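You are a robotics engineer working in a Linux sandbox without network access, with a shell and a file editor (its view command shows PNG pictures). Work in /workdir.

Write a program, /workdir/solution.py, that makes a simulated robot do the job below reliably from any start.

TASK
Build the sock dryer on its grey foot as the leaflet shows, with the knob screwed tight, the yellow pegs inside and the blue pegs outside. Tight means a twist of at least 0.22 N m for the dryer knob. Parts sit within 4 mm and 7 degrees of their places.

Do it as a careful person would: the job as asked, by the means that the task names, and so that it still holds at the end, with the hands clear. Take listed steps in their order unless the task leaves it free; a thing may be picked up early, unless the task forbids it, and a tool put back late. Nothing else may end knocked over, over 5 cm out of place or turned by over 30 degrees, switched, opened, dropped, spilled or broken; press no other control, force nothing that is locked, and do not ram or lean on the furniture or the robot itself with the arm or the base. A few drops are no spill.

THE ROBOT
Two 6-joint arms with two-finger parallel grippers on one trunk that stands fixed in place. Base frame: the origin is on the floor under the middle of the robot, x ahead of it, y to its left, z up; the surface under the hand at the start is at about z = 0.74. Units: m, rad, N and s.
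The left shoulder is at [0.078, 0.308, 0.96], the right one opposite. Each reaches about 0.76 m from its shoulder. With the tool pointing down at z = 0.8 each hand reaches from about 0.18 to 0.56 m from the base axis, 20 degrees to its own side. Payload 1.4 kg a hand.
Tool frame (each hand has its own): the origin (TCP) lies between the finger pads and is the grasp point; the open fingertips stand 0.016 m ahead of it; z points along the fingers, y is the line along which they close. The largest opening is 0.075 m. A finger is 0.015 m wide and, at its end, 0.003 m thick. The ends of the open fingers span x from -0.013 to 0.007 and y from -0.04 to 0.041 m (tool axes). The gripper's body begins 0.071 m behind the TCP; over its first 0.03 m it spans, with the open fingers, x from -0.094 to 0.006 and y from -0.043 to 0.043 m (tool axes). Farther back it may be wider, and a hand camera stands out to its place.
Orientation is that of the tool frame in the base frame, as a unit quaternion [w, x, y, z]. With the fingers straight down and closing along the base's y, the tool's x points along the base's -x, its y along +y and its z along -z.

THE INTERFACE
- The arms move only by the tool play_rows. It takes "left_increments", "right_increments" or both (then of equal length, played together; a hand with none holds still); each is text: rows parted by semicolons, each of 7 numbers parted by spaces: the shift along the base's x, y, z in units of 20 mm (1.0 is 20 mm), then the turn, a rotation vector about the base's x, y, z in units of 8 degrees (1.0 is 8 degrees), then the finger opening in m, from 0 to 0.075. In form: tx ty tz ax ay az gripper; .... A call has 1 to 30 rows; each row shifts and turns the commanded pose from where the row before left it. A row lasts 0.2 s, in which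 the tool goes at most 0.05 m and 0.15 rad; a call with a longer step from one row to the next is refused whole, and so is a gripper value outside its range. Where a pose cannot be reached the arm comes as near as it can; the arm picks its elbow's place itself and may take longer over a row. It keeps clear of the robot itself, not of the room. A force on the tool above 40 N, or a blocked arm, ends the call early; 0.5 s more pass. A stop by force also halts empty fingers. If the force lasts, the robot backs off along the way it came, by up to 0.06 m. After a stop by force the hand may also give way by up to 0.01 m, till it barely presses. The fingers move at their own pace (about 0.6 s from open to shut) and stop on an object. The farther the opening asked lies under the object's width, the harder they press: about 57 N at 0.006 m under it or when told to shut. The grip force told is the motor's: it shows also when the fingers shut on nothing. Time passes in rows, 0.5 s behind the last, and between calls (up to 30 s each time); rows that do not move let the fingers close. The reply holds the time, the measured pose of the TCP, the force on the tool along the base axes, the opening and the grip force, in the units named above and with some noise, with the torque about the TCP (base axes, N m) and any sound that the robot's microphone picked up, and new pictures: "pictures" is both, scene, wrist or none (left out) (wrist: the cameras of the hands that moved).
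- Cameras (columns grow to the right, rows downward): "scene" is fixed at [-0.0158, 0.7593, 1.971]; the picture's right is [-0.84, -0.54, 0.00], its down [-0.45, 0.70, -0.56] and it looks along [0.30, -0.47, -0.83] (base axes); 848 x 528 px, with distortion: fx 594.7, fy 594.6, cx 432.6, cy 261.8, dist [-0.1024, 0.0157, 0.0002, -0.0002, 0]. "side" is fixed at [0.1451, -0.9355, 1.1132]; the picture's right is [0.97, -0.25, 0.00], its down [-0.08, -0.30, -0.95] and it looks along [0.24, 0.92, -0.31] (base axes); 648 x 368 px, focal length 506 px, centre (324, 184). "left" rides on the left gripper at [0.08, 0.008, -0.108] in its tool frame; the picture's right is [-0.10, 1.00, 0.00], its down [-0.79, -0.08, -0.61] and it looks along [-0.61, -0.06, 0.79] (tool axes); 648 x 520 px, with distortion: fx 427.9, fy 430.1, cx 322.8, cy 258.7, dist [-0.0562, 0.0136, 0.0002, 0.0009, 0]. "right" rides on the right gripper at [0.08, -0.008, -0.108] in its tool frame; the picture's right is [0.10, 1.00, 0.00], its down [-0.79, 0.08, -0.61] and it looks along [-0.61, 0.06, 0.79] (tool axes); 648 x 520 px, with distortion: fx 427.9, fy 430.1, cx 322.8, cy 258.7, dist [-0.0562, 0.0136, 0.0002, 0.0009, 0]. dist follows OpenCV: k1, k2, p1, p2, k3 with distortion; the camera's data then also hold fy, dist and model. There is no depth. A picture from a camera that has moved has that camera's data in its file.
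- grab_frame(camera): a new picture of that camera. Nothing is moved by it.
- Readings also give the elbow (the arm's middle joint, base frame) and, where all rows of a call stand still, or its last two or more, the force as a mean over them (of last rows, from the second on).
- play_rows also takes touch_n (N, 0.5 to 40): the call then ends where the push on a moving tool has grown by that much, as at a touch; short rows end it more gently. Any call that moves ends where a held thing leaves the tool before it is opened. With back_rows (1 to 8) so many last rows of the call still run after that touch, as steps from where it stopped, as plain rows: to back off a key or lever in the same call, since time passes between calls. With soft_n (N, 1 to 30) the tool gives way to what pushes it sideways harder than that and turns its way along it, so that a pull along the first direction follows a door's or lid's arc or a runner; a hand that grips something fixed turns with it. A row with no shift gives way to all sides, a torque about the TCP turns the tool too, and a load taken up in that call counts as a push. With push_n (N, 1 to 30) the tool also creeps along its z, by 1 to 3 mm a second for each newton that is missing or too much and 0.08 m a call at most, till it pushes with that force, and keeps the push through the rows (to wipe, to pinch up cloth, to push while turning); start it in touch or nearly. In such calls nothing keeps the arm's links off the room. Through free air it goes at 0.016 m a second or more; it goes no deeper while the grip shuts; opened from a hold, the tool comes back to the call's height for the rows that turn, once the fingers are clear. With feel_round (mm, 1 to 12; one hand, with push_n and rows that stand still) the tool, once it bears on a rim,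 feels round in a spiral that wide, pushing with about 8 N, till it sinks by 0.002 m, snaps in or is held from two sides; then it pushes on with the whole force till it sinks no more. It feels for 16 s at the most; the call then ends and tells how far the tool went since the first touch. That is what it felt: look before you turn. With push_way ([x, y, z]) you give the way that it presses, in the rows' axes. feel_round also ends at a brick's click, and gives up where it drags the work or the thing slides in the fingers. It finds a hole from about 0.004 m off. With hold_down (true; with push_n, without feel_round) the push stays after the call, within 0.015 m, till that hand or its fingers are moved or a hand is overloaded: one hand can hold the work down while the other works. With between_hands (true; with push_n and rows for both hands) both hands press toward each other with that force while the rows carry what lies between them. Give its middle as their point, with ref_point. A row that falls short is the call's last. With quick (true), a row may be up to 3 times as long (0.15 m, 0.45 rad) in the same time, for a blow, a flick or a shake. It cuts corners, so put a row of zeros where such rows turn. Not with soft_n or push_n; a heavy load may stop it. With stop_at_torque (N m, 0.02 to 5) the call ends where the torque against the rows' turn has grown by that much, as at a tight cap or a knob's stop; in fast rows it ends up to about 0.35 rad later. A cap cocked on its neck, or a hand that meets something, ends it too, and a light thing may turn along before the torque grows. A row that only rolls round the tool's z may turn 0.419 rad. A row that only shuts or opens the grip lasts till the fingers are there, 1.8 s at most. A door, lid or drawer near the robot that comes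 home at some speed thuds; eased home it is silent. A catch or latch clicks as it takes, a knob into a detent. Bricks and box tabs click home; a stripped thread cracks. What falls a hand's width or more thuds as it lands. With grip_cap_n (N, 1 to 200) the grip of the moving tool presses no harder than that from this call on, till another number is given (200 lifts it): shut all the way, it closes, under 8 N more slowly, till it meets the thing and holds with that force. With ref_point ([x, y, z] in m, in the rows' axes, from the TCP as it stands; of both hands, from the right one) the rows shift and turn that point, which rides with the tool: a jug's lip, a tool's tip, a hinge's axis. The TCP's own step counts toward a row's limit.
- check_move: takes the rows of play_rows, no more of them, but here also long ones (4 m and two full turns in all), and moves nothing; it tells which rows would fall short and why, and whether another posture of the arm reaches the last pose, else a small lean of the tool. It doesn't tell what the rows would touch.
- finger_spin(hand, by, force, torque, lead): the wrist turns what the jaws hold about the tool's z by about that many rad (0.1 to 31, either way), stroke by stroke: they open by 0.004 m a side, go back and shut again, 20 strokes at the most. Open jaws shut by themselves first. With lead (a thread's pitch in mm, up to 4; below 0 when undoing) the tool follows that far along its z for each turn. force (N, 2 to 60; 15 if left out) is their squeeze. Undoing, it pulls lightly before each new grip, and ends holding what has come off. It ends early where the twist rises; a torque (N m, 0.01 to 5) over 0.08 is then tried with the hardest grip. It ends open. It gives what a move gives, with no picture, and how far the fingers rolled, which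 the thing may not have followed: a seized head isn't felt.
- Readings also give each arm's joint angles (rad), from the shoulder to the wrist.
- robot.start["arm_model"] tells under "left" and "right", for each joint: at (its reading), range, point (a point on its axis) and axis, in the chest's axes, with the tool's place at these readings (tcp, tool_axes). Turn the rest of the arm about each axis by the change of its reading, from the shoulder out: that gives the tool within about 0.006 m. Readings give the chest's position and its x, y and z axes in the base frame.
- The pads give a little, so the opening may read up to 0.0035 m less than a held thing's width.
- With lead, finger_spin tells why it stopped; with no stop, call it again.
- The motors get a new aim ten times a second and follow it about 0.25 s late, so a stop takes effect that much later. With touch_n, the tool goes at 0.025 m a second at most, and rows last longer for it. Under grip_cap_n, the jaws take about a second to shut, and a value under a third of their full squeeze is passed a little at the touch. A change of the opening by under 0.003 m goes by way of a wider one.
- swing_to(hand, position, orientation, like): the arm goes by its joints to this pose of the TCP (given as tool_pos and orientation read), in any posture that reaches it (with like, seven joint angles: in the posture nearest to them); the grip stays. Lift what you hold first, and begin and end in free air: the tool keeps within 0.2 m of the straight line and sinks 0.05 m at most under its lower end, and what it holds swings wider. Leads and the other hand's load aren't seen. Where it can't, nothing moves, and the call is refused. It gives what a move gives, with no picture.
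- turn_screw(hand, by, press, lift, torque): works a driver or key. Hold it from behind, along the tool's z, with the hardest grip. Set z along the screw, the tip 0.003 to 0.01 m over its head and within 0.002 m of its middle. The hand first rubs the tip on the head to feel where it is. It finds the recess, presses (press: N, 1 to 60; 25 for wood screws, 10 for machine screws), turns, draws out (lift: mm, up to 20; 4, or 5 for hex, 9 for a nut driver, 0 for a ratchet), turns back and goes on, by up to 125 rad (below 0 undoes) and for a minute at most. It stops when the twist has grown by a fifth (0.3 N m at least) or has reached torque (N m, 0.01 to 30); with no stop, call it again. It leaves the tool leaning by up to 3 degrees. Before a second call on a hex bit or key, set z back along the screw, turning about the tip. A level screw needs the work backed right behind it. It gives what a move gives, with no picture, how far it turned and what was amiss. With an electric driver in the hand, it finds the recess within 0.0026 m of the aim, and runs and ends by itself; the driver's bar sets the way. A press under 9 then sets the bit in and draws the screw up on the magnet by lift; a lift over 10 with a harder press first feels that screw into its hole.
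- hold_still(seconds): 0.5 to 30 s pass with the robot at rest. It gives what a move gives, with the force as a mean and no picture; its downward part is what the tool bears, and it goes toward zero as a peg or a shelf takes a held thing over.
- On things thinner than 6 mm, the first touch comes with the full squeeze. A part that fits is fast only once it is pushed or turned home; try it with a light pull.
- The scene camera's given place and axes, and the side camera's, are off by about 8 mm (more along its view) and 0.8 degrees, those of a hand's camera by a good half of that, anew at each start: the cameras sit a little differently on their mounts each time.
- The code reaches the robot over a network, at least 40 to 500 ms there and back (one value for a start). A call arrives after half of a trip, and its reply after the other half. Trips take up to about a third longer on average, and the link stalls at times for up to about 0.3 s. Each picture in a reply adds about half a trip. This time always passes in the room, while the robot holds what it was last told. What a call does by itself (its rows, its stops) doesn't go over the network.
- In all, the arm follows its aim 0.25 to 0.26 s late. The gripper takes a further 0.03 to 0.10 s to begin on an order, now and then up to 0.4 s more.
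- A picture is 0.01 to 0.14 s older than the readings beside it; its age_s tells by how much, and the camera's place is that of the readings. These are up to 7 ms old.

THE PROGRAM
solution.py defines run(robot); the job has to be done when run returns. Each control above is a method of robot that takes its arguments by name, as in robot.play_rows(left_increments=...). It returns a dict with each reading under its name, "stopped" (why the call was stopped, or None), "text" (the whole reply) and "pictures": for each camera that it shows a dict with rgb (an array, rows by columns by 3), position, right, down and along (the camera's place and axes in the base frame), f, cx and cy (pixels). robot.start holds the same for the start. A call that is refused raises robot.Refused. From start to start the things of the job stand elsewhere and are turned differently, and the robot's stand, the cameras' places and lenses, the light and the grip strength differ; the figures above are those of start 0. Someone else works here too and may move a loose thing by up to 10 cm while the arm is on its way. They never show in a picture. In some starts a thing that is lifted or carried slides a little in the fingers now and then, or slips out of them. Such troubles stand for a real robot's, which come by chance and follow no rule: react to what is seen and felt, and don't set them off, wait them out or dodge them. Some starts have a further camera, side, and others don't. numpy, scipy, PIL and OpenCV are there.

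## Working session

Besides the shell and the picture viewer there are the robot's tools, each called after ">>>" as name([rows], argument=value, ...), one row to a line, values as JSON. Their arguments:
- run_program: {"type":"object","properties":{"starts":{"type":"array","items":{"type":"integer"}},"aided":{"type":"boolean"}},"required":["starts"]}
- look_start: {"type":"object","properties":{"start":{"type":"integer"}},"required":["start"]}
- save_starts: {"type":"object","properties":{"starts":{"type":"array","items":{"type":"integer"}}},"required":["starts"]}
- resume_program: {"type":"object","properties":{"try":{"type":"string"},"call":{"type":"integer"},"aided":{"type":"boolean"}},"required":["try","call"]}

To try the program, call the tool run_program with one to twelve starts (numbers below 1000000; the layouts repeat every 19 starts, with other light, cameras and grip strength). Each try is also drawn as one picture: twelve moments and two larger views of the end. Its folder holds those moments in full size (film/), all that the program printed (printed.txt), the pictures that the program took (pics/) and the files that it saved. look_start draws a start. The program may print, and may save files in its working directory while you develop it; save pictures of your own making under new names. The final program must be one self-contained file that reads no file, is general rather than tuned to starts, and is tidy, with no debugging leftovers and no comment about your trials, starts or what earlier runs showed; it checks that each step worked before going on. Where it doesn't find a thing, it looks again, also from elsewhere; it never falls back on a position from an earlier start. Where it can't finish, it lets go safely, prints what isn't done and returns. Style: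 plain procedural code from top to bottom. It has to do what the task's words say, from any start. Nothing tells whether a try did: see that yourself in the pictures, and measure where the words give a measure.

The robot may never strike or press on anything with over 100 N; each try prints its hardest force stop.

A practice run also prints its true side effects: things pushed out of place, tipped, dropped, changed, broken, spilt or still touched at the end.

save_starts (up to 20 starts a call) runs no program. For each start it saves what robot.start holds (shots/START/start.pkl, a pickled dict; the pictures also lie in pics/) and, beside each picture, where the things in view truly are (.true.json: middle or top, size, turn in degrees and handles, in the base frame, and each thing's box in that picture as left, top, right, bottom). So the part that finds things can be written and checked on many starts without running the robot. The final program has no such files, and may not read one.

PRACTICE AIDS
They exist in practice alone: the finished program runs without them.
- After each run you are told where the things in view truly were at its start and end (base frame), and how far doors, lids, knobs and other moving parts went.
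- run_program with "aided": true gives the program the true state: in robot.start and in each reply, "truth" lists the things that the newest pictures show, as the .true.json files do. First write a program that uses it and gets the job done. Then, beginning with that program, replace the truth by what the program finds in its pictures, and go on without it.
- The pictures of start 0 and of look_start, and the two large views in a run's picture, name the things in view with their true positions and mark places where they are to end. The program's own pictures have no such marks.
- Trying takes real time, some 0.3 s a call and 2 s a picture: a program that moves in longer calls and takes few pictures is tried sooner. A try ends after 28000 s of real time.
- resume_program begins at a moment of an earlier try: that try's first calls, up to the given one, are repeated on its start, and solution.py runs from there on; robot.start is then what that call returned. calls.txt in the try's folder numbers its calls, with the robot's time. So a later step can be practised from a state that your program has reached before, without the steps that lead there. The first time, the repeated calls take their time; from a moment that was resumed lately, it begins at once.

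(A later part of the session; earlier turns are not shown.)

```bash
cd /workdir && cat src/70_handle.py
```

```text
# ---------------------------------------------------------------- taking things

IN_GRIP = [0.003, 0.0007, 0.003, 0.015, 0.1, 0.025]
SLID_IN_GRIP = [0.02, 0.0007, 0.02, 0.015, 0.7, 0.025]


def observe(pic, name, doubt=FINE, reach=0.008, guess=None):
    model, within = appearance(name)
    return track(pic, model, PARTS[name]['T'] if guess is None else guess, doubt, reach, within)


def look(hand):
    """A new picture; the things at rest in it refine the calibration."""
    pic = take_picture(hand)
    for name, part in PARTS.items():
        if part['mark'] and name != 'leaflet' and range_to(pic, middle_of(part)) < 0.45:
            model, within = appearance(name)
            if best_views([pic], model, part['T'], within):
                found = observe(pic, name)
                if found['score'] > 0.62 and found['count'] > 40 and found['strain'] < 2.5:
                    add_sighting(pic, part['mark'], found)
    calibrate(1)
    return place_camera(pic)


def locate(pic, name):
    """Where a loose thing lies, from a close picture. If it isn't there any more, it is searched for."""
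    part = PARTS[name]
    anchor = part['on'] or name
    guesses = [PARTS[anchor]['T'] @ turn(2, yaw * DEG) for yaw in ((0, 22, 45, 68) if name in ('foot', 'hub') else (0,))]
    doubt = FINE if anchor != name or part['mark'] else [0.006] * 3 + [0.1] * 3
    found = max((observe(pic, anchor, doubt, guess=T) for T in guesses), key=lambda f: f['count'])
    if found['score'] < 0.72 and anchor == name:
        rests = AS_LAID_OUT.get(part['kind'], []) + FALLEN.get(part['kind'], [])
        middle = middle_of(part)
        place = shift([*middle[:2], level_at(middle)]) @ turn(2, long_heading(name))
        _, T, fits = identify([pic], part['model'], place, rests, leave_out=[name])
        if T is not None and fits[0][1]['score'] > found['score'] + 0.08:
            found = fits[0][1]
            note(name, T, fits)
    if found['score'] < 0.45:
        place = middle_of(part)
        forget(anchor)
        search([pic], place)
        raise Trouble('the %s is not where it was' % name)
    if anchor == name:
        return found['T']
    set_pose(anchor, found['T'])
    own = track(pic, HEADS.get(part['kind'], part['model']), part['T'], [0.001] * 3 + [0.015] * 3, 0.002, [name, anchor])
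    return own['T'] if own['score'] > 0.5 else part['T']


def level_at(point):
    """The height of the table there, or of the dish's floor."""
    dish = PARTS['dish']['T'] if 'dish' in PARTS else shift(UP)
    inside = 0.02 < norm((point - dish[:3, 3])[:2]) < 0.11 and point[2] > dish[2, 3]
    return dish[2, 3] + 0.0032 if inside else TABLE


def long_heading(name):
    axis = PARTS[name]['T'][:3, 0 if PARTS[name]['kind'] in ('arm', 'hub', 'foot', 'knob', 'dish') else 2]
    return np.arctan2(axis[1], axis[0])


def close_on(hand, name, at, grip, width):
    """Goes from the standoff to the pose 'at', shuts the fingers and checks that they have the thing."""
    H = HANDS[hand]
    stopped = slide_to(hand, at @ shift(-UP * 0.016))
    settle(hand, at @ shift(-UP * 0.016), 1.5 * MM, tries=2)
    stopped = stopped or slide_to(hand, at, 0.008, free=False)
    if not stopped and norm((tool(hand) - at)[:3, 3]) < 0.006:
        settle(hand, at, 1.1 * MM, tries=3)
        off = twist(inv(at) @ tool(hand))
        fingers(hand, 0)
        if -0.004 < H['width'] - width < 0.0025:
            H.update(holds=name, held_width=H['width'], grasp=inv(grip @ delta(off * [1, 0, 1, 0, 1, 0])))
            PARTS[name].update(state='held', came_from=(PARTS[name]['T'], PARTS[name]['on']), on=None, mark=None)
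            take_reading(hand, H['motors'])
            return
    relax(hand, width + 2 * FINGER_GAP)
    slide_to(hand, tool(hand) @ shift(-UP * STANDOFF))
    raise Trouble('could not grip the ' + name)


def set_opening(hand, opening):
    if abs(HANDS[hand]['opening'] - opening) > 0.001:
        fingers(hand, opening)


def take(hand, name, number):
    """Grips a thing at rest with the grip of that number."""
    part, table = PARTS[name], grips(PARTS[name]['kind'])
    grip, width = table['pose'][number], table['width'][number]
    planned = part['T']
    if HANDS[hand]['opening'] > width + 2 * FINGER_GAP:
        set_opening(hand, width + 2 * FINGER_GAP)
    travel(hand, planned @ grip @ shift(-UP * STANDOFF))
    set_opening(hand, width + 2 * FINGER_GAP)
    T = locate(look(hand), name)
    moved = error_about(middle_of(part), T, planned)
    if norm(moved[:3]) > 0.008 or norm(moved[3:]) > 9 * DEG:
        if part['on'] is None:
            note(name, T, [])
        raise Trouble('the %s lies otherwise than thought' % name)
    set_pose(name, T)
    try:
        close_on(hand, name, T @ grip, grip, width)
    except Trouble:
        part['failed'] = part.get('failed', 0) + 0.5 * (np.abs(table['pose'] - grip).max((1, 2)) < 0.2)
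        raise


def take_up(hand, name, number):
    lift = lift_for(name)
    take(hand, name, number)
    slide_to(hand, shift(UP * lift) @ tool(hand), 0.008, free=False)
    see_held(take_picture(hand))


def see_held(pic):
    """Measures how the thing sits in the fingers; it may have slid or swung in them."""
    H = HANDS[pic['hand']]
    name, pad = H['holds'], pic['tool'] @ shift(UP * 0.008)
    model, guess = PARTS[name]['model'], pic['tool'] @ H['grasp']
    covers = covers_for(pic, carry(guess, model['middle']), model['size'], [name], 0)
    found = dict(score=0, count=0)
    for swings, reach, doubt in (([0], 8, IN_GRIP), (np.arange(-45, 46, 5), 50, SLID_IN_GRIP)):
        starts = scan(pic, model, [pad @ turn(1, swing * DEG) @ inv(pad) @ guess for swing in swings], reach, covers)
        fits = [fit(pic, model, guess, pad, doubt, covers, start, (8, 6, 4, 3, 2, 2)) for _, start in starts[:3]]
        found = max([found] + fits, key=lambda f: f['score'] * min(f['count'], 60) - (reach > 8) * 3 * (f is not found))
        if found['score'] > 0.62:
            break
    if found['score'] < 0.3:
        raise Trouble('cannot see the %s in the fingers' % name)
    H['grasp'] = inv(pic['tool']) @ found['T']
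    PARTS[name]['T'] = found['T']
    return found


def let_go(hand, state, on=None, back=0.035):
    """Opens the fingers a little and draws them back."""
    H = HANDS[hand]
    relax(hand)
    PARTS[H['holds']].update(state=state, on=on)
    H['holds'] = None
    fingers(hand, H['held_width'] + 0.0095)
    slide_to(hand, tool(hand) @ shift(-UP * back), 0.01)


def hand_over(giver, goals):
    """Passes the held thing to the other hand, which grips it so that it can fit it."""
    H, taker = HANDS[giver], OTHER[giver]
    name = H['holds']
    table = grips(PARTS[name]['kind'])
    takes, costs = takers(taker, name, goals)
    _, number, T = plan_meeting(name, giver, inv(H['grasp']), H['held_width'], takes, costs, 6) if len(takes) else (0, None, None)
    if number is None:
        raise Trouble('no way to hand the %s over' % name)
    grip, width = table['pose'][number], table['width'][number]
    travel(giver, T @ inv(H['grasp']))
    if HANDS[taker]['opening'] > width + 2 * FINGER_GAP:
        set_opening(taker, width + 2 * FINGER_GAP)
    see_held(take_picture(giver))
    travel(taker, PARTS[name]['T'] @ grip @ shift(-UP * STANDOFF))
    set_opening(taker, width + 2 * FINGER_GAP)
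    found = observe(take_picture(taker), name, [0.004] * 3 + [0.025] * 3, 0.012)
    if found['score'] < 0.4:
        raise Trouble('the %s hand cannot see the %s' % (taker, name))
    close_on(taker, name, found['T'] @ grip, grip, width)
    H['holds'] = None
    fingers(giver, H['held_width'] + 2 * FINGER_GAP)
    slide_to(giver, tool(giver) @ shift(-UP * STANDOFF))
    see_held(take_picture(taker))
    return taker


# ---------------------------------------------------------------- fitting things

WATCHED = ('post', 'yellow', 'blue', 'knob')


def spread_at(found, point):
    """The uncertainty of a fit, as shift and turn about the point in base axes."""
    R, arm = found['axes'][:3, :3], point - found['axes'][:3, 3]
    move = np.block([[R, np.cross(R.T, arm).T], [0 * R, R]])
    return move @ found['spread'] @ move.T


def tip_of(name):
    return carry(PARTS[name]['T'], FITS[PARTS[name]['kind']][1])


def align(hand, on, pictures):
    """Corrects the pose of the thing 'on' relative to the held one, from pictures that show both."""
    name = HANDS[hand]['holds']
    weights, sums = VAGUE, np.zeros(6)
    for pic in pictures:
        held = see_held(pic) if pic['hand'] == hand else observe(pic, name, [0.004] * 3 + [0.015] * 3, 0.01)
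        if held['score'] < 0.4:
            continue
        change = held['T'] @ inv(PARTS[name]['T'])
        tip = tip_of(name)
        aim = observe(pic, on, [0.005, 0.005, 0.002, 0.02, 0.02, 0.06], 0.008, change @ PARTS[on]['T'])
        STATE['aligned'].append((pic, name, held, on, aim))
        if aim['score'] < 0.4 or aim['count'] < 18:
            continue
        sight = unit(tip - pic['T'][:3, 3])
        noise = np.diag(np.repeat([0.1 * MM, 0.005], 3) ** 2)
        noise[:3, :3] += np.outer(sight, sight) * (0.7 * MM) ** 2
        weight = np.linalg.inv(spread_at(held, tip) + spread_at(aim, tip) + noise)
        weights, sums = weights + weight, sums + weight @ error_about(tip, inv(change) @ aim['T'], PARTS[on]['T'])
    tip = tip_of(name)
    set_pose(on, shift(tip) @ delta(np.linalg.solve(weights, sums)) @ shift(-tip) @ PARTS[on]['T'])
    return sums.any()


def watch(hand, on, seat):
    """A picture of the place where the held thing goes in, by the other hand and from another side."""
    name = HANDS[hand]['holds']
    depth, tip, _ = FITS[PARTS[name]['kind']]
    mouth = carry(PARTS[on]['T'] @ seat, UP * depth + tip)
    points = np.vstack([carry(PARTS[n]['T'], PARTS[n]['model']['edges'][:, :3]) for n in (name, on)])
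    points = points[np.argsort(norm(points - mouth))[:160:2]]
    first = unit((mouth - (tool(hand) @ HANDS[hand]['mount'])[:3, 3]) * [1, 1, 0])
    return picture_of(points, 0.16, 0.26, [name, on], liking=lambda sight: -np.abs(sight @ first) - 1.5 * np.abs(sight[:, 2] + 0.6))


def press(hand, T, step=0.003):
    """Aims the soft arm at a pose that may lie a little inside what it meets."""
    path = straight(hand, T, step=step)[1:]
    return follow({hand: [*path, path[-1]]}, free=False)


def sway(hand, T, axes, sizes):
    """Keeps aiming at T while the aim goes round, as far along x and y of the axes as the sizes say."""
    share = np.linspace(0, 1, 27)[1:]
    radius = np.minimum(np.minimum(1.6 * share, 1), 8 * (1 - share))
    offsets = np.c_[np.cos(15 * share), np.sin(15 * share), 0 * share] * radius[:, None] * [*sizes, 0]
    return follow({hand: joints_for(hand, shift(offsets @ axes[:3, :3].T) @ T)}, free=False)


def choose_place(hand):
    """The free place that the hand can best reach with its present grip, or None."""
    H = HANDS[hand]
    kind, grip = PARTS[H['holds']]['kind'], inv(H['grasp'])
    table = grips(kind)
    if not np.isfinite(table['placing'][np.abs(table['pose'] - grip)[:, :3].dot([1, 1, 1, 20]).sum(1).argmin()]):
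        return None
    costs = placing_costs(hand, H['holds'], grip[None], np.array([H['held_width']]), np.zeros(1), goals_for(kind), least=-0.001)[0]
    return places_for(kind)[costs.argmin()] if np.isfinite(costs.min()) else None


def put_in(hand, on, seat):
    """Brings the held thing over its place, lines it up by sight and lowers it till it has entered."""
    H = HANDS[hand]
    name = H['holds']
    kind = PARTS[name]['kind']
    depth, tip, _ = FITS[kind]

    def at(height):
        return PARTS[on]['T'] @ seat @ shift(UP * height) @ inv(H['grasp'])

    def offset():
        return carry(inv(PARTS[on]['T'] @ seat), tip_of(name)) - tip

    def line_up():
        STATE['aligned'] = []
        pictures = [take_picture(hand)]
        align(hand, on, pictures)
        if kind in WATCHED:
            align(hand, on, pictures + [watch(hand, on, seat)])

    travel(hand, at(depth + HOVER))
    line_up()
    for attempt in range(8):
        settle(hand, at(depth + 0.005), 0.8 * MM, carry(H['grasp'], tip), 2)
        line_up()
        seen = offset()
        settle(hand, at(depth + 0.003), 0.45 * MM, carry(H['grasp'], tip), 3)
        before = offset()
        press(hand, at(max(depth - 0.011, -0.004)))
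        print('  peck', name, hand[0], (seen / MM).round(1), (before / MM).round(1), (offset() / MM).round(1), [int(100 * f['score']) for a in STATE['aligned'] for f in (a[2], a[4])])
        if kind == 'knob':
            return
        if offset()[2] > depth - 0.005 and attempt:
            sway(hand, at(depth - 0.011), PARTS[on]['T'] @ seat, (0.001, 0.004) if kind in HEADS else (0.004, 0.004))
            print('  sway', (offset() / MM).round(1))
        if offset()[2] < depth - 0.005:
            for over in (0.005, 0.012, 0.022):
                press(hand, at(-over), 0.004)
                print('  press', over, (offset() / MM).round(1), STATE['reply'].get('sounds', ''), end='')
                if offset()[2] > 0.0015 and over > 0.005:
                    sway(hand, at(-over), PARTS[on]['T'] @ seat, (0.003, 0.003))
                    print('  sway', (offset() / MM).round(1), end='')
                if offset()[2] < 0.0015:
                    print()
                    return
            print()
        slide_to(hand, at(depth + 0.005), 0.006)
    slide_to(hand, at(depth + HOVER))
    raise Trouble('the %s does not go in' % name)
```

```bash
cd /workdir && cat src/80_job.py x_dev.py du.py ed.py build.py
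```

```text
# ---------------------------------------------------------------- making room

BEST_SITE = np.array([0.295, 0.025])
DRYER_ROOM = make_model(TEAL, [MODELS['dish']['edges'][:, :14]], [(0, 0, 119, 0, 18, 33), (0, 0, 70, 0, 0, 18), (0, 0, 12, 0, 33, 232)])
SMALL = ('arm', 'hub', 'knob')


def way_gap(name, sites):
    """For each site, the gap between a thing and the foot on its way there, and between it and the dish there."""
    foot, part = PARTS['foot']['T'][:3, 3], PARTS[name]
    ways = shift(foot + np.linspace(0, 1, 9)[:, None, None] * (sites - foot))
    gaps = gap_to(load_balls('foot', ways), part['model'], part['T'])
    balls = stuffing(DRYER_ROOM)
    return np.where(gaps[1:].min(0) < gaps[0] - 0.001, gaps[1:].min(0), 0.05), gap_to((sites[:, None] + balls[:, :3], balls[:, 3]), part['model'], part['T'])


def choose_site():
    """Where the dryer is built: both hands must reach its top, and the dish needs room."""
    sites = np.mgrid[0.29:0.4:0.01, -0.04:0.14:0.01, TABLE:TABLE + 0.5].reshape(3, -1).T
    costs = norm((sites[:, :2] - BEST_SITE) * [60, 30])
    for name, part in PARTS.items():
        if name != 'foot' and part['on'] is None:
            way, room = way_gap(name, sites)
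            if part['kind'] in SMALL:
                costs += 0.5 * ((way < 0.012) | (room < 0.022))
            else:
                costs += 400 * np.maximum(0.012 - way, 0) + (name != 'dish') * 400 * np.maximum(0.014 - room, 0)
    return sites[costs.argmin()]


def move_aside(name, site):
    """Lays a small part on a free spot, well clear of the dryer and of the foot's way."""
    part, table, random = PARTS[name], grips(PARTS[name]['kind']), STATE['random']
    middle = middle_of(part) * [1, 1, 0]
    rest = part['T']
    if part['kind'] == 'arm' and rest[2, 2] > 0.995:
        rest = shift(middle + UP * TABLE) @ turn(2, heading(rest)) @ lying('arm', turn(1, 11 * DEG), 6.4)
    places = random.uniform([0.24, -0.48, 0], [0.55, 0.5, 0], (900, 3))
    spots = shift(places) @ turn(2, random.uniform(-1.2, 1.2, len(places))) @ shift(-middle) @ rest
    balls = load_balls(name, spots)
    foot = PARTS['foot']['T'][:3, 3]
    gap = np.min([clearance(balls, [name], ROOM[1:]), gap_to(balls, DRYER_ROOM, shift(site))] +
                 [gap_to(balls, MODELS['foot'], shift(p)) for p in np.linspace(foot, site, 5)], 0)
    liking = 4 * norm(places - middle) + 3 * np.maximum(places[:, 0] - 0.42, 0) + 60 * (0.05 - gap)
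    spots = spots[np.argsort(liking)[:min((gap > 0.02).sum(), 25)]]
    best = (np.inf, None, None, None)
    for hand in SIDE:
        costs = taking_costs(hand, name, part['T'], table['cost'] + part.get('failed', 0))
        for rank, spot in enumerate(spots[:25 * np.isfinite(costs).any()]):
            if costs.min() + 0.05 * rank < best[0]:
                total = taking_costs(hand, name, spot, costs, 60) + 0.05 * rank
                best = min(best, (total.min(), hand, total.argmin(), spot), key=lambda b: b[0])
    _, hand, number, spot = best
    if hand is None:
        raise Trouble('no room for the ' + name)
    take_up(hand, name, number)
    set_down(hand, spot)


def set_down(hand, spot):
    H = HANDS[hand]
    name = H['holds']
    travel(hand, shift(UP * 0.035) @ spot @ inv(H['grasp']))
    slide_to(hand, shift(UP * 0.006) @ spot @ inv(H['grasp']))
    press(hand, shift(-UP * 0.003) @ spot @ inv(H['grasp']))
    let_go(hand, 'loose', back=STANDOFF)
    note(name, spot, [])
    note(name, locate(take_picture(hand), name), [])


def slide_foot(site):
    """The foot is too heavy to lift; it is drawn over the table by its boss, and turned square to the robot."""
    table, start = grips('foot'), PARTS['foot']['T']
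    goal = shift(site) @ turn(2, heading(start) - wrap(heading(start), np.pi / 2))
    best = (np.inf, None, None)
    for hand in SIDE:
        costs = table['cost'] + table['placing'] + 0.2 * (hand == 'right') + PARTS['foot'].get('failed', 0)
        for share in (0, 0.5, 1):
            costs = taking_costs(hand, 'foot', blend(start, goal, share), costs, 600)
        best = min(best, (costs.min(), hand, costs.argmin()), key=lambda b: b[0])
    _, hand, number = best
    if hand is None:
        raise Trouble('cannot reach the foot')
    take(hand, 'foot', number)
    target = goal @ inv(HANDS[hand]['grasp'])
    if gap_to_other_hand(hand, gripper_balls(target, OPEN)) < 0.045:
        park(OTHER[hand])
    aim = shift(UP * 0.004) @ target
    follow({hand: paced(hand, straight(hand, aim), 0.008)}, free=False)
    for _ in range(3):
        miss = error_about(target[:3, 3], target, tool(hand)) * [1, 1, 0, 0, 0, 1]
        print('  foot', (miss * [1e3, 1e3, 1e3, 57, 57, 57]).round(1), STATE['reply'][hand + '_ft_force'])
        if norm(miss[:3]) < 0.005 and abs(miss[5]) < 3 * DEG:
            break
        pulled = shift(aim[:3, 3]) @ delta(np.clip(miss, -0.15, 0.15) * 0.9) @ shift(-aim[:3, 3]) @ aim
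        if norm((pulled - tool(hand))[:3, 3]) > 0.05:
            break
        follow({hand: paced(hand, straight(hand, pulled, aim), 0.004)}, free=False)
        aim = pulled
    let_go(hand, 'loose', back=STANDOFF)
    T = PARTS['foot']['T']
    note('foot', shift([*T[:2, 3], TABLE]) @ turn(2, heading(T)), [])
    set_opening(hand, OPEN)
    locate(look(hand), 'foot')


def make_room():
    """One move toward a clear site with the foot on it; tells whether all is ready."""
    site, foot = STATE.setdefault('site', choose_site()), PARTS['foot']['T']
    placed = norm(foot[:3, 3] - site) < 0.011 and abs(wrap(heading(foot), np.pi / 2)) < 7 * DEG
    for name, part in PARTS.items():
        if part['kind'] in SMALL:
            way, room = way_gap(name, (foot[:3, 3] if placed else site)[None])
            if way[0] < 0.012 or room[0] < (0.012 if placed else 0.022):
                move_aside(name, site)
                return False
    if not placed:
        slide_foot(site)
    return placed


# ---------------------------------------------------------------- the job

def fetch(kind):
    """Takes up the part of this kind that is easiest to fit; gives the hand."""
    loose = [name for name in names_of(kind) if PARTS[name]['state'] == 'loose']
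    goals = goals_for(kind)
    cost, hand, number, _, name = min([(*plan_direct(name, goals), name) for name in loose], key=lambda p: p[0])
    for other in loose if cost > 3.5 else []:
        cost, hand, number, name = min((cost, hand, number, name), (*plan_hand_over(other, goals), other), key=lambda p: p[0])
        if np.isfinite(cost):
            break
    if hand is None:
        raise Trouble('no way to take up the ' + kind)
    print('take', name, hand, '%.1f' % cost)
    take_up(hand, name, number)
    return hand


def fit_one(kind):
    """Fits one more part of this kind, going on from whatever a hand holds."""
    hand = next((hand for hand in SIDE if HANDS[hand]['holds']), None) or fetch(kind)
    place = choose_place(hand)
    if place is None:
        hand = hand_over(hand, goals_for(kind))
        place = choose_place(hand)
    if place is None:
        raise Trouble('cannot reach the place of the ' + kind)
    on, seat = place
    name = HANDS[hand]['holds']
    put_in(hand, on, seat)
    if kind == 'knob':
        screw(hand, on, seat)
    else:
        let_go(hand, 'fitted', on)
    set_pose(name, PARTS[on]['T'] @ seat)
    return True


def screw(hand, on, seat):
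    raise SystemExit


def recover():
    """After a trouble: a thing that has left the fingers is searched for."""
    for hand, H in HANDS.items():
        if has_slipped(hand):
            name, H['holds'] = H['holds'], None
            place = middle_of(PARTS[name])
            forget(name)
            search([], place)


def attempt(step, *arguments):
    """Repeats a step till it reports that it is done."""
    troubles = 0
    while troubles < 5:
        try:
            if troubles:
                recover()
            if step(*arguments):
                return
        except Trouble as trouble:
            print('trying again:', trouble)
            troubles += 1
    raise Trouble('gave up')


STEPS = ['dish', 'post', 'hub'] + ['arm'] * 4 + ['knob'] + ['yellow'] * 4 + ['blue'] * 4
import pickle,time,os,traceback,builtins
RESUME=None
STOP=99
np.set_printoptions(precision=1,suppress=True,linewidth=200)
_LOG=open('log.txt','w',buffering=1);_N=[0];_P=[0];_CUR={}
def print(*a,end='\n'):
    builtins.print(*a,end=end,file=_LOG)
def say(*a): builtins.print(*a);print(*a)
class _Robot:
    def __init__(s,r): s.r=r;s.start=r.start;s.Refused=r.Refused
    def __getattr__(s,k):
        def f(**kw):
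            _N[0]+=1;r=getattr(s.r,k)(**kw)
            if r.get('stopped'): print('  [%d stopped: %s]'%(_N[0],r['stopped']))
            for key in r:
                if 'sound' in key and r[key]: print('  [%d %s]'%(_N[0],r[key]))
            if r.get('truth'): _CUR['truth']=r['truth']
            return r
        return f
def _overlay():
    p=_CUR.pop('pic',None)
    if p is None: return
    im=cv2.resize((255*(p['rgb'][...,::-1]/255.)**0.75).astype(np.uint8),None,fx=2,fy=2,interpolation=cv2.INTER_CUBIC);t=''
    for key,(uv,cr,sc) in p.pop('drawn',{}).items():
        t+=' %s%d'%(key,sc*100)
        for u,c in zip(uv,cr): cv2.circle(im,tuple((((u+.5)*2-.5)*16).astype(int)),16,(0,200,255) if c else (0,0,255),-1,cv2.LINE_AA,4)
    im=im[::-1,::-1].copy();cv2.putText(im,'%d'%p['n']+t,(4,30),0,1,(0,255,255),2);cv2.imwrite('o%04d.jpg'%p['n'],im,[1,88])
_take=take_picture;_fit=fit;_OPEN=[]
def take_picture(hand,pic=None):
    while len(_OPEN)>1: _CUR['pic']=_OPEN.pop(0);_overlay()
    p=_take(hand,pic);p['n']=_N[0];_OPEN.append(p);_P[0]+=1
    return p
def fit(pic,model,guess,axes,doubt,covers,start=None,spans=(6,4,3,2,2)):
    f=_fit(pic,model,guess,axes,doubt,covers,start,spans)
    if f['count'] and any(pic is p for p in _OPEN):
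        key=next((k for k,m in list(MODELS.items())+list(HEADS.items()) if np.array_equal(m['blocks'],model['blocks'])),'f')[:3]+('' if len(model['blocks'])!=2 or model['colour']!=PLAIN else '%d'%(carry(guess,model['middle'])[:2].sum()*25%10))
        _,_,uv,_,cr=outline(pic,model,f['T'],covers);pic.setdefault('drawn',{})[key]=(uv,cr,f['score'])
    return f
def checkpoint(k):
    S={a:b for a,b in STATE.items() if a not in('robot','aligned','reply')};H={h:dict(v,lens={a:b for a,b in v['lens'].items() if a not in('layers','drawn')}) for h,v in HANDS.items()}
    pickle.dump((k,_N[0],S,H,{n:dict(p,model=None) for n,p in PARTS.items()}),open('cp%d.pkl'%_N[0],'wb'));print('== step',k,(['room']+STEPS+['end'])[k],'call',_N[0],'pics',_P[0],'cpu %.0f'%time.process_time())
def restore(robot,f):
    k,_N[0],S,H,A=pickle.load(open(f,'rb'));STATE.update(S,robot=robot);HANDS.update(H);PARTS.update({n:dict(p,model=MODELS[p['kind']]) for n,p in A.items()});take_reply(robot.start) if 'left_tool_pos' in robot.start else 0;return k
def run(robot):
    robot=_Robot(robot);k=0
    try:
        if RESUME: k=restore(robot,RESUME)
        else:
            set_up(robot);survey(robot);print({n:(int(p['support']*100),*(middle_of(p)[:2]*1000).astype(int).tolist()) for n,p in PARTS.items() if 'support' in p})
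        for k in range(k,min(len(STEPS)+1,STOP)):
            checkpoint(k)
            attempt(make_room) if k==0 else attempt(fit_one,STEPS[k-1])
        k+=1;checkpoint(k)
        for h in SIDE: park(h)
    except BaseException as e:
        print(traceback.format_exc());say('ended:',repr(e)[:200])
    say('step',k,'calls',_N[0],'cpu %.0f'%time.process_time())
    while _OPEN: _CUR['pic']=_OPEN.pop(0);_overlay()
from core import *
import core,pickle,os,time
np.set_printoptions(precision=2,suppress=True,linewidth=200)
if os.path.exists('/workdir/v/a.png'): os.remove('/workdir/v/a.png')
def rows(*R,out='v/a.png'):
    R=[np.hstack([np.pad(x,((0,max(y.shape[0] for y in r)-x.shape[0]),(0,0),(0,0))) for x in r]) for r in R];W=max(r.shape[1] for r in R)
    cv2.imwrite(out,np.vstack([np.pad(x,((0,0),(0,W-x.shape[1]),(0,0))) for x in R]))
def draw(p,items,sc=1,crop=None,text=''):
    im=cv2.resize((255*(p['rgb'][...,::-1]/255.)**0.75).astype(np.uint8),None,fx=sc,fy=sc,interpolation=cv2.INTER_CUBIC if sc>=1 else cv2.INTER_AREA);U=[]
    for m,T,cov in items:
        i,X,uv,nn,cr=outline(p,m,T,cov);U+=list(uv)
        for u,c in zip(uv,cr): cv2.circle(im,tuple((((u+.5)*sc-.5)*16).astype(int)),12,(0,200,255) if c else (0,0,255),-1,cv2.LINE_AA,4)
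    if crop:
        c=((np.min(U,0)+np.max(U,0))/2*sc).astype(int) if U else np.array(im.shape[1::-1])//2
        im=np.pad(im,((crop[1],)*2,(crop[0],)*2,(0,0)))[c[1]:c[1]+2*crop[1],c[0]:c[0]+2*crop[0]]
    im=im[::-1,::-1].copy();cv2.putText(im,text,(4,14),0,.5,(0,255,255),1);return im
class Fake: pass
def load_survey(s,run='009'):
    log=pickle.load(open(f'runs/{run}_start{s}/log.pkl','rb'));r=Fake();r.start=log[0];set_up(r)
    P=[take_picture(h,p) for r in log for h,p in r['pictures'].items() if h in SIDE]
    for p in P: p['other_tool']=shift([0,0,3])
    for h in SIDE:
        Ph=[p for p in P if p['hand']==h];learn_table_colour(h,Ph);learn_mount(h,Ph[:4])
    for p in P: place_camera(p)
    return P,log[0]['truth']
def truth_poses(t):
    """candidate poses for a truth entry"""
    n=t['name'].split();k=n[-1] if n[-1]!='peg' else n[0];B=shift(t['centre'])@turn(2,t['yaw']*DEG)
    mid=dict(foot=.026,dish=.013,post=.107,hub=.011,knob=.009,yellow=-.02,blue=-.02)
    if k!='arm': return k,[B@shift(-UP*mid[k])]
    o=shift([-.0475,0,.005])
    if t['tilt']>60: return k,[B@turn(0,s*np.pi/2)@o for s in(1,-1)]
    return k,[B@turn(1,t['tilt']*DEG)@o]
STARTS=(19,23,24,26,28,30,33,36)
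def restore(D):
    P,H,A=D;HANDS.update(H);PARTS.clear();PARTS.update(A);return P
def fitdims(fn,par,free,views,spans=(8,6,4,3,3,2,2,2),sd=3.):
    """views: list of dict(pic,T,doubt,cov); each view has own pose with prior about T"""
    par=dict(par);p0=dict(par)
    for v in views: v['x']=np.zeros(6)
    for span in spans:
        m=fn(**par);ms=[fn(**dict(par,**{k:par[k]+1e-3})) for k in free];H=np.eye(len(free))/sd**2;g=-np.array([par[k]-p0[k] for k in free])/sd**2;keep=[];res=[]
        for v in views:
            A=v.get('axes',shift(carry(v['T'],m['middle'])));pose=lambda x:A@delta(x)@inv(A)@v['T'];p=v['pic'];T=pose(v['x']);v['fit']=T
            r,X,uv,nn,cr=outline(p,m,T,v['cov'])
            if len(r)<12: continue
            off,tr,ins=nearest_edges(p,uv,nn,m['edges'][r,14].astype(int),cr,span);w=.5*tr*np.where(cr,.35,1)*(.4+.6*ins)/(1+(off/(.35*span))**2);res+=list(np.abs(off))
            Jp=np.array([((project(p,carry(inv(p['T'])@pose(v['x']+e),X))-uv)*nn).sum(1)/1e-6 for e in np.eye(6)*1e-6]).T;Jd=np.zeros((len(r),len(free)))
            for j,mj in enumerate(ms):
                r2,X2,uv2,_,_=outline(p,mj,T,v['cov']);_,a,b=np.intersect1d(r,r2,return_indices=True);Jd[a,j]=np.clip(((uv2[b]-uv[a])*nn[a]).sum(1)/1e-3,-9,9)
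            pr=np.diag(np.array(v['doubt'])**-2.);Hp=np.linalg.inv(Jp.T@(Jp*w[:,None])+pr);gp=Jp.T@(w*off)-pr@v['x'];B=Jp.T@(Jd*w[:,None])
            H+=Jd.T@(Jd*w[:,None])-B.T@Hp@B;g+=Jd.T@(w*off)-B.T@Hp@gp;keep.append((v,Hp,gp,B))
        d=np.linalg.solve(H,g)
        for j,k in enumerate(free): par[k]+=d[j]
        for v,Hp,gp,B in keep: v['x']=v['x']+Hp@(gp-B@d)
    print({k:round(float(v),2) for k,v in par.items()},'sd',np.sqrt(np.diag(np.linalg.inv(H))),'res %.2f'%np.median(res),len(keep))
    return par

def compare(truth):
    out=[]
    for t in truth:
        if 'peg' in t['name']: continue
        k,Ts=truth_poses(t);C=[(norm(error_about(middle_of(p),p['T'],T)[:3]),n,T) for n,p in PARTS.items() if p['kind']==k for T in Ts]
        if not C: out.append(k+':MISSING');continue
        C=[(d+.02*norm(twist(inv(T)@PARTS[n]['T'])[3:])*(k=='arm'),d,n,T) for d,n,T in C];_,d,n,T=min(C,key=lambda c:c[0]);r=twist(inv(T)@PARTS[n]['T'])[3:]
        a=norm(r) if k=='arm' else 0 if k=='dish' else abs(wrap(heading(PARTS[n]['T'])-heading(T),np.pi/2))
        out.append('%s:%.0f/%.0f%s'%(n,d*1000,a/DEG,'!!' if d>.013 or a>5*DEG else ''))
    return ' '.join(out)
import json
def layout(s):
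    r=Fake();r.start=pickle.load(open(f'shots/{s}/start.pkl','rb'));set_up(r);seen={}
    for f in('scene','side','left','right'):
        f=f'shots/{s}/pics/000_{f}.true.json'
        if os.path.exists(f):
            for t in json.load(open(f))['things']: seen[tuple(t['centre'])]=t
    pegs=[t for t in seen.values() if 'peg' in t['name']];c=np.mean([t['centre'] for t in pegs],0);n=0
    assert len(pegs)==8,(s,len(pegs))
    S=shift([c[0],c[1],TABLE])@turn(2,pegs[0]['yaw']*DEG);add_part('stand','stand',S)
    for k,(col,T) in enumerate(zip(STAND_PEGS,STAND_PLACES)): add_part(col+str(k),col,S@T,on='stand')
    for t in seen.values():
        if 'peg' in t['name']: continue
        k,Ts=truth_poses(t);name=k+str(n)*(k=='arm');n+=k=='arm';add_part(name,k,Ts[(s+n)%len(Ts)])
        if k=='post': add_part('block','block',Ts[0]@inv(POST_IN_BLOCK));PARTS['post']['on']='block'
    for h in SIDE: take_reading(h,joints(h,HOME[h]))
def seat_now(name,goal):
    on,seat=places_for(PARTS[name]['kind'])[goal];PARTS[name].update(T=PARTS[on]['T']@seat,on=on,state='fitted')
def sub(f,*pairs):
    f='/workdir/src/'+f if f[0].isdigit() else f
    s=open(f).read()
    for a,b in zip(pairs[::2],pairs[1::2]):
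        assert a in s,a
        s=s.replace(a,b)
    open(f,'w').write(s)
def between(f,a,b,new):
    f='/workdir/src/'+f if f[0].isdigit() else f
    s=open(f).read();i=s.index(a);j=s.index(b,i+1) if b else len(s)
    open(f,'w').write(s[:i]+new+s[j:])
import glob,sys
src=''.join(open(f).read() for f in sorted(glob.glob('/workdir/src/[0-9]*.py')))
open('/workdir/core.py','w').write(src)
extra=''.join('\n'+open(f).read() for f in sys.argv[1:])
open('/workdir/solution.py','w').write(src+extra)
print(len(src.splitlines()),'lines')
```

```bash
cd /workdir && python build.py x_dev.py
```

```text
2112 lines
```

>>> run_program(starts=[19,23])

```text
start 19: the program ran to its end; ended at 3179 s after 2247 calls; force stops 0; side effects: dryer post is still touched; picture: runs/011_start19/film.png
truly, at the start (base frame, m): dryer foot middle [0.355, -0.033, 0.766], turned 170.0 degrees; drip dish middle [0.382, 0.398, 0.753], turned -97.0 degrees; square post middle [0.536, 0.207, 0.855], turned -96.0 degrees; dryer hub middle [0.607, 0.376, 0.751], turned 139.0 degrees; dryer arm middle [0.357, -0.398, 0.746], turned -96.0 degrees; yellow sock peg middle [0.514, -0.186, 0.788], turned -102.0 degrees; blue sock peg middle [0.561, -0.196, 0.788], turned -102.0 degrees; dryer arm middle [0.491, 0.091, 0.749], turned 71.0 degrees; yellow sock peg middle [0.504, -0.231, 0.788], turned -102.0 degrees; blue sock peg middle [0.551, -0.241, 0.788], turned -102.0 degrees; dryer arm middle [0.307, -0.246, 0.759], turned -89.0 degrees; yellow sock peg middle [0.542, -0.286, 0.788], turned -102.0 degrees; blue sock peg middle [0.495, -0.276, 0.788], turned -102.0 degrees; dryer arm middle [0.373, 0.107, 0.749], turned 69.0 degrees; yellow sock peg middle [0.532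, -0.331, 0.788], turned -102.0 degrees; blue sock peg middle [0.485, -0.321, 0.788], turned -102.0 degrees
truly, at the end (base frame, m): dryer foot middle [0.298, 0.01, 0.766], turned -177.0 degrees; drip dish middle [0.298, 0.01, 0.771], turned -98.0 degrees; square post middle [0.293, 0.009, 0.911], turned -178.0 degrees; dryer hub middle [0.607, 0.376, 0.751], turned 139.0 degrees; dryer arm middle [0.357, -0.398, 0.746], turned -96.0 degrees; yellow sock peg middle [0.514, -0.186, 0.788], turned -102.0 degrees; blue sock peg middle [0.561, -0.196, 0.788], turned -102.0 degrees; dryer arm middle [0.491, 0.091, 0.749], turned 71.0 degrees; yellow sock peg middle [0.504, -0.231, 0.788], turned -102.0 degrees; blue sock peg middle [0.551, -0.241, 0.788], turned -102.0 degrees; dryer arm middle [0.307, -0.246, 0.759], turned -89.0 degrees; yellow sock peg middle [0.542, -0.286, 0.788], turned -102.0 degrees; blue sock peg middle [0.495, -0.276, 0.788], turned -102.0 degrees; dryer arm middle [0.339, 0.225, 0.749], turned 4.0 degrees; yellow sock peg middle [0.532, -0.331, 0.788], turned -102.0 degrees; blue sock peg middle [0.485, -0.321, 0.788], turned -102.0 degrees
ended: Trouble('gave up')
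step 2 calls 2247 cpu 211

start 23: the program ran to its end; ended at 5342 s after 3989 calls; force stops 0; side effects: dryer post is still touched; picture: runs/011_start23/film.png
truly, at the start (base frame, m): dryer foot middle [0.4, 0.062, 0.766], turned -10.0 degrees; drip dish middle [0.265, 0.402, 0.753], turned -94.0 degrees; square post middle [0.516, 0.271, 0.855], turned -62.0 degrees; dryer hub middle [0.592, 0.373, 0.751], turned -64.0 degrees; dryer arm middle [0.256, -0.421, 0.749], turned -4.0 degrees; yellow sock peg middle [0.413, -0.113, 0.788], turned -75.0 degrees; blue sock peg middle [0.459, -0.101, 0.788], turned -75.0 degrees; dryer arm middle [0.227, -0.078, 0.749], turned 80.0 degrees; yellow sock peg middle [0.425, -0.158, 0.788], turned -75.0 degrees; blue sock peg middle [0.471, -0.145, 0.788], turned -75.0 degrees; dryer arm middle [0.292, -0.256, 0.759], turned -88.0 degrees; yellow sock peg middle [0.483, -0.19, 0.788], turned -75.0 degrees; blue sock peg middle [0.437, -0.202, 0.788], turned -75.0 degrees; dryer arm middle [0.304, -0.118, 0.749], turned 71.0 degrees; yellow sock peg middle [0.495, -0.234, 0.788], turned -75.0 degrees; blue sock peg middle [0.449, -0.246, 0.788], turned -75.0 degrees
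truly, at the end (base frame, m): dryer foot middle [0.296, 0.018, 0.766], turned -3.0 degrees; drip dish middle [0.295, 0.018, 0.771], turned -6.0 degrees; square post middle [0.292, 0.016, 0.916], turned 179.0 degrees; dryer hub middle [0.592, 0.373, 0.751], turned -64.0 degrees; dryer arm middle [0.256, -0.421, 0.749], turned -4.0 degrees; yellow sock peg middle [0.413, -0.113, 0.788], turned -75.0 degrees; blue sock peg middle [0.459, -0.101, 0.788], turned -75.0 degrees; dryer arm middle [0.373, -0.47, 0.749], turned 79.0 degrees; yellow sock peg middle [0.425, -0.158, 0.788], turned -75.0 degrees; blue sock peg middle [0.471, -0.145, 0.788], turned -75.0 degrees; dryer arm middle [0.292, -0.256, 0.759], turned -88.0 degrees; yellow sock peg middle [0.483, -0.19, 0.788], turned -75.0 degrees; blue sock peg middle [0.437, -0.202, 0.788], turned -75.0 degrees; dryer arm middle [0.437, -0.351, 0.749], turned 3.0 degrees; yellow sock peg middle [0.495, -0.234, 0.788], turned -75.0 degrees; blue sock peg middle [0.449, -0.246, 0.788], turned -75.0 degrees
ended: Trouble('gave up')
step 2 calls 3989 cpu 378
```

```bash
cd /workdir; head -c 3500 runs/011_start19/log.txt; echo ......; head -c 3000 runs/011_start23/log.txt; ls runs/011_start19 | head -50
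```

```text
{'foot': (76, 355, -34), 'dish': (92, 379, 399), 'stand': (84, 524, -259), 'block': (77, 535, 208), 'leaflet': (74, 727, -26), 'hub': (93, 606, 379), 'knob': (86, 498, -18), 'rack': (84, 283, -252), 'arm0': (87, 358, -399), 'arm1': (81, 490, 90), 'arm2': (90, 308, -247), 'arm3': (82, 372, 107)}
== step 0 room call 15 pics 12 cpu 24
  foot [-41.   31.   -0.    0.    0.    1.2] [9.1, -5.1, -0.6]
  foot [-41.6  30.   -0.    0.    0.    1.3] [10.4, -4.8, 0.3]
  foot [-39.8  30.5  -0.    0.    0.    0.8] [9.8, -6.6, -1.1]
  foot [-39.6  30.2   0.    0.    0.    1. ] [9.9, -5.7, -1.9]
  foot [-39.1  30.    0.    0.    0.    1. ] [10.3, -5.9, -1.6]
  foot [-39.4  28.8   0.    0.    0.    1.3] [10.5, -6.1, -0.9]
  foot [-38.1  29.4   0.    0.    0.   -0. ] [10.0, -6.6, -2.0]
  foot [-38.1  29.1   0.    0.    0.    0.2] [9.9, -6.2, -1.7]
  foot [-37.1  29.1   0.    0.    0.    0.1] [10.3, -6.4, 0.7]
  foot [-37.   28.7   0.    0.    0.    0.1] [10.0, -7.0, -1.9]
  foot [-37.3  28.1   0.    0.    0.    0.4] [10.0, -6.0, -0.8]
  foot [-36.   28.5  -0.    0.    0.    0.1] [10.6, -6.5, -2.3]
  foot [-36.5  28.2  -0.    0.    0.    0.4] [10.5, -5.4, 0.1]
  foot [-35.7  28.2   0.    0.    0.   -0.3] [8.8, -5.4, -1.5]
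  foot [-35.2  26.4   0.    0.    0.   -0.3] [9.8, -6.0, -1.4]
  foot [-35.1  27.5   0.    0.    0.    0.2] [10.2, -6.1, -1.4]
  foot [-34.2  28.7  -0.    0.    0.    0.2] [9.0, -5.9, -2.5]
  foot [-34.1  28.    0.    0.    0.    0.6] [9.2, -6.6, -2.7]
  foot [-33.6  27.7  -0.    0.    0.    0.5] [9.3, -6.8, -3.0]
  foot [-33.1  28.3  -0.    0.    0.    0.5] [8.3, -5.9, -2.0]
  foot [-33.3  26.9   0.    0.    0.    0.5] [9.6, -6.6, -0.6]
  foot [-32.8  27.2  -0.    0.    0.    0.3] [8.8, -5.9, -1.7]
  foot [-32.3  27.4  -0.    0.    0.    0.5] [9.9, -5.3, 1.2]
  foot [-32.4  26.1   0.    0.    0.    0.5] [10.4, -6.5, -1.9]
  foot [-32.   27.1  -0.    0.    0.    0.1] [9.5, -5.5, -2.0]
  foot [-31.4  26.9  -0.    0.    0.    0.2] [9.8, -6.6, -1.5]
  foot [-31.   26.4  -0.    0.    0.   -0.2] [10.1, -5.4, -2.2]
  foot [-31.   26.4  -0.    0.    0.    0.1] [9.1, -5.8, -2.1]
  foot [-30.9  26.9  -0.    0.    0.   -0.2] [8.2, -5.1, -0.8]
  foot [-30.7  26.2  -0.    0.    0.   -0. ] [8.8, -5.8, -3.0]
  foot [-31.  26.  -0.   0.   0.  -0.] [8.6, -5.2, -2.4]
  foot [-30.   25.3   0.    0.    0.   -0.5] [10.6, -4.4, -1.0]
  foot [-29.7  24.6   0.    0.    0.    0. ] [9.0, -4.1, -1.4]
  foot [-29.6  24.3  -0.    0.    0.    0.1] [9.8, -4.2, -0.8]
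  foot [-29.2  25.   -0.    0.    0.   -0.1] [8.7, -4.4, -0.8]
  foot [-29.   26.   -0.    0.    0.   -0.3] [8.9, -6.4, -1.1]
  foot [-28.   25.4  -0.    0.    0.    0.1] [8.4, -5.4, -2.0]
  foot [-28.6  24.7   0.    0.    0.    0.3] [8.7, -4.9, -1.7]
  foot [-28.1  25.1   0.    0.    0.   -0.8] [8.9, -5.2, -1.5]
  foot [-27.   24.7   0.    0.    0.   -0.3] [8.5, -6.3, 0.9]
  foot [-26.8  25.   -0.    0.    0.   -0.6] [10.5, -6.0, -1.1]
  foot [-26.7  24.8  -0.    0.    0.   -0.3] [8.2, -6.6, -2.1]
  foot [-26.6  24.4   0.    0.    0.   -0.3] [8.5, -6.2, -2.5]
  foot [-26.5  25.    0.    0.    0.   -0.1] [7.7, -6.3, 0.5]
  foot [-26.3  24.5  -0.    0.    0.    0. ] [8.7, -5.9, -1.2]
  foot [-26.4  23.6   0.    0.    0.   -0.3] [7.8, -5.6, -2.8]
  foot [-25.6  23.7  -0.    0.    0.    0. ] [9.2, -6.9, -1.1]
  foot [-25.5  23.2  -0.    0.    0.   -0.6] [8.8, -6.0, -1.3]
  foot [-25.1  24.   -0.    0.    0.   -0.4] [9.2, -6.5, -2.1]
  foot [-25.2  23.   -0.    0.    0.   -0.3] [7.3, -5.7, -2.0]
  foot [-25.4 ......
{'foot': (74, 405, 61), 'dish': (88, 267, 403), 'stand': (77, 460, -174), 'block': (83, 520, 273), 'leaflet': (86, 684, -3), 'hub': (87, 597, 376), 'knob': (72, 277, 127), 'rack': (82, 273, -263), 'arm0': (83, 297, -258), 'arm1': (69, 309, -119), 'arm2': (72, 262, -423), 'arm3': (76, 232, -80)}
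== step 0 room call 15 pics 12 cpu 24
  foot [-44.7  -7.7   0.   -0.    0.   -1.8] [10.4, 3.1, 0.2]
  foot [-42.6  -6.4   0.   -0.    0.   -2.8] [9.4, 4.7, -1.6]
  foot [-41.2  -6.1   0.   -0.    0.   -3. ] [8.9, 6.0, -1.5]
  foot [-41.5  -5.9   0.   -0.    0.   -3.3] [9.7, 3.1, -2.5]
  foot [-42.   -6.1   0.   -0.    0.   -3. ] [9.7, 3.7, -1.9]
  foot [-41.8  -6.1   0.   -0.    0.   -3. ] [10.5, 3.5, -1.3]
  foot [-42.2  -5.3   0.   -0.    0.   -3.5] [9.6, 4.2, -1.1]
  foot [-41.4  -5.6   0.   -0.    0.   -3.4] [10.8, 2.0, -0.2]
  foot [-41.6  -5.5   0.   -0.    0.   -3.3] [10.0, 3.3, -1.4]
  foot [-41.2  -5.4   0.   -0.    0.   -3.1] [9.3, 3.9, -0.9]
  foot [-40.6  -5.9   0.   -0.    0.   -2.8] [10.1, 4.7, -0.7]
  foot [-40.   -5.2   0.   -0.    0.   -3.3] [9.0, 3.6, -1.6]
  foot [-40.2  -5.    0.   -0.    0.   -3.3] [10.5, 2.8, -0.3]
  foot [-39.7  -5.3   0.   -0.    0.   -3.3] [9.9, 2.0, -2.3]
  foot [-39.5  -5.1   0.   -0.    0.   -3.3] [10.1, 2.9, -0.3]
  foot [-38.9  -5.3   0.   -0.    0.   -2.7] [9.2, 3.9, -1.4]
  foot [-38.5  -5.    0.   -0.    0.   -3.3] [9.7, 3.5, -1.1]
  foot [-39.   -4.9   0.   -0.    0.   -3.2] [9.7, 2.8, -1.9]
  foot [-38.8  -4.8   0.   -0.    0.   -3.3] [9.4, 2.8, -1.1]
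  foot [-39.   -5.2   0.   -0.    0.   -2.7] [9.4, 2.8, -1.4]
  foot [-38.3  -4.4   0.   -0.    0.   -3.6] [8.5, 4.5, -2.8]
  foot [-38.3  -4.7   0.   -0.    0.   -3.2] [10.4, 2.4, -1.2]
  foot [-37.8  -4.9   0.   -0.    0.   -2.6] [10.0, 2.7, -2.2]
  foot [-37.7  -4.6   0.   -0.    0.   -3.1] [10.1, 3.7, -1.2]
  foot [-37.7  -4.7   0.   -0.    0.   -2.5] [10.9, 2.3, -1.7]
  foot [-37.7  -5.    0.   -0.    0.   -2.3] [10.4, 1.3, -1.0]
  foot [-37.7  -4.7   0.   -0.    0.   -3. ] [8.3, 5.4, 0.1]
  foot [-38.   -4.4   0.   -0.    0.   -3.1] [10.9, 3.8, -2.1]
  foot [-37.3  -4.8   0.   -0.    0.   -2.3] [10.1, 2.3, -1.3]
  foot [-36.9  -5.1   0.   -0.    0.   -2.3] [9.8, 1.6, -0.9]
  foot [-37.5  -5.    0.   -0.    0.   -2.4] [9.2, 2.8, -2.1]
  foot [-36.6  -5.1   0.   -0.    0.   -2.2] [10.2, 1.4, -2.3]
  foot [-37.3  -4.7   0.   -0.    0.   -2.6] [9.5, 3.2, -0.3]
  foot [-37.6  -4.7   0.   -0.    0.   -2.6] [10.4, 2.8, -0.7]
  foot [-36.8  -4.5   0.   -0.    0.   -2.7] [10.6, 2.4, -0.5]
  foot [-36.3  -4.5   0.   -0.    0.   -2.5] [9.4, 2.0, -1.7]
  foot [-37.4  -4.8   0.   -0.    0.   -1.9] [8.6, 3.8, -1.3]
  foot [-37.4  -4.7   0.   -0.    0.   -1.9] [9.1, 4.1, -1.9]
  foot [-36.3  -4.1   0.    0.    0.   -2.5] [9.0, 3.5, -0.4]
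  foot [-36.8  -4.4   0.   -0.    0.   -2.6] [9.9, 3.7, -1.3]
  foot [-36.5  -4.4   0.   -0.    0.   -2.4] [9.3, 3.5, -2.3]
  foot [-36.   -5.    0.   -0.    0.   -1.7] [10.2, 2.8, -2.2]
  foot [-35.3  -4.1   0.    0.    0.   -3.1] [calls.txt
cp15.pkl
cp2193.pkl
cp2224.pkl
film
film.png
log.txt
o0000.jpg
o0002.jpg
o0003.jpg
o0005.jpg
o0006.jpg
o0008.jpg
o0009.jpg
o0011.jpg
o0012.jpg
o0014.jpg
o0015.jpg
o0018.jpg
o0024.jpg
o0031.jpg
o0034.jpg
o0044.jpg
o0047.jpg
o0057.jpg
o0060.jpg
o0074.jpg
o0077.jpg
o0090.jpg
o0093.jpg
o0106.jpg
o0109.jpg
o0121.jpg
o0124.jpg
o0138.jpg
o0141.jpg
o0155.jpg
o0158.jpg
o0168.jpg
o0171.jpg
o0184.jpg
o0187.jpg
o0200.jpg
o0203.jpg
o0216.jpg
o0219.jpg
o0230.jpg
o0233.jpg
o0243.jpg
o0246.jpg
```

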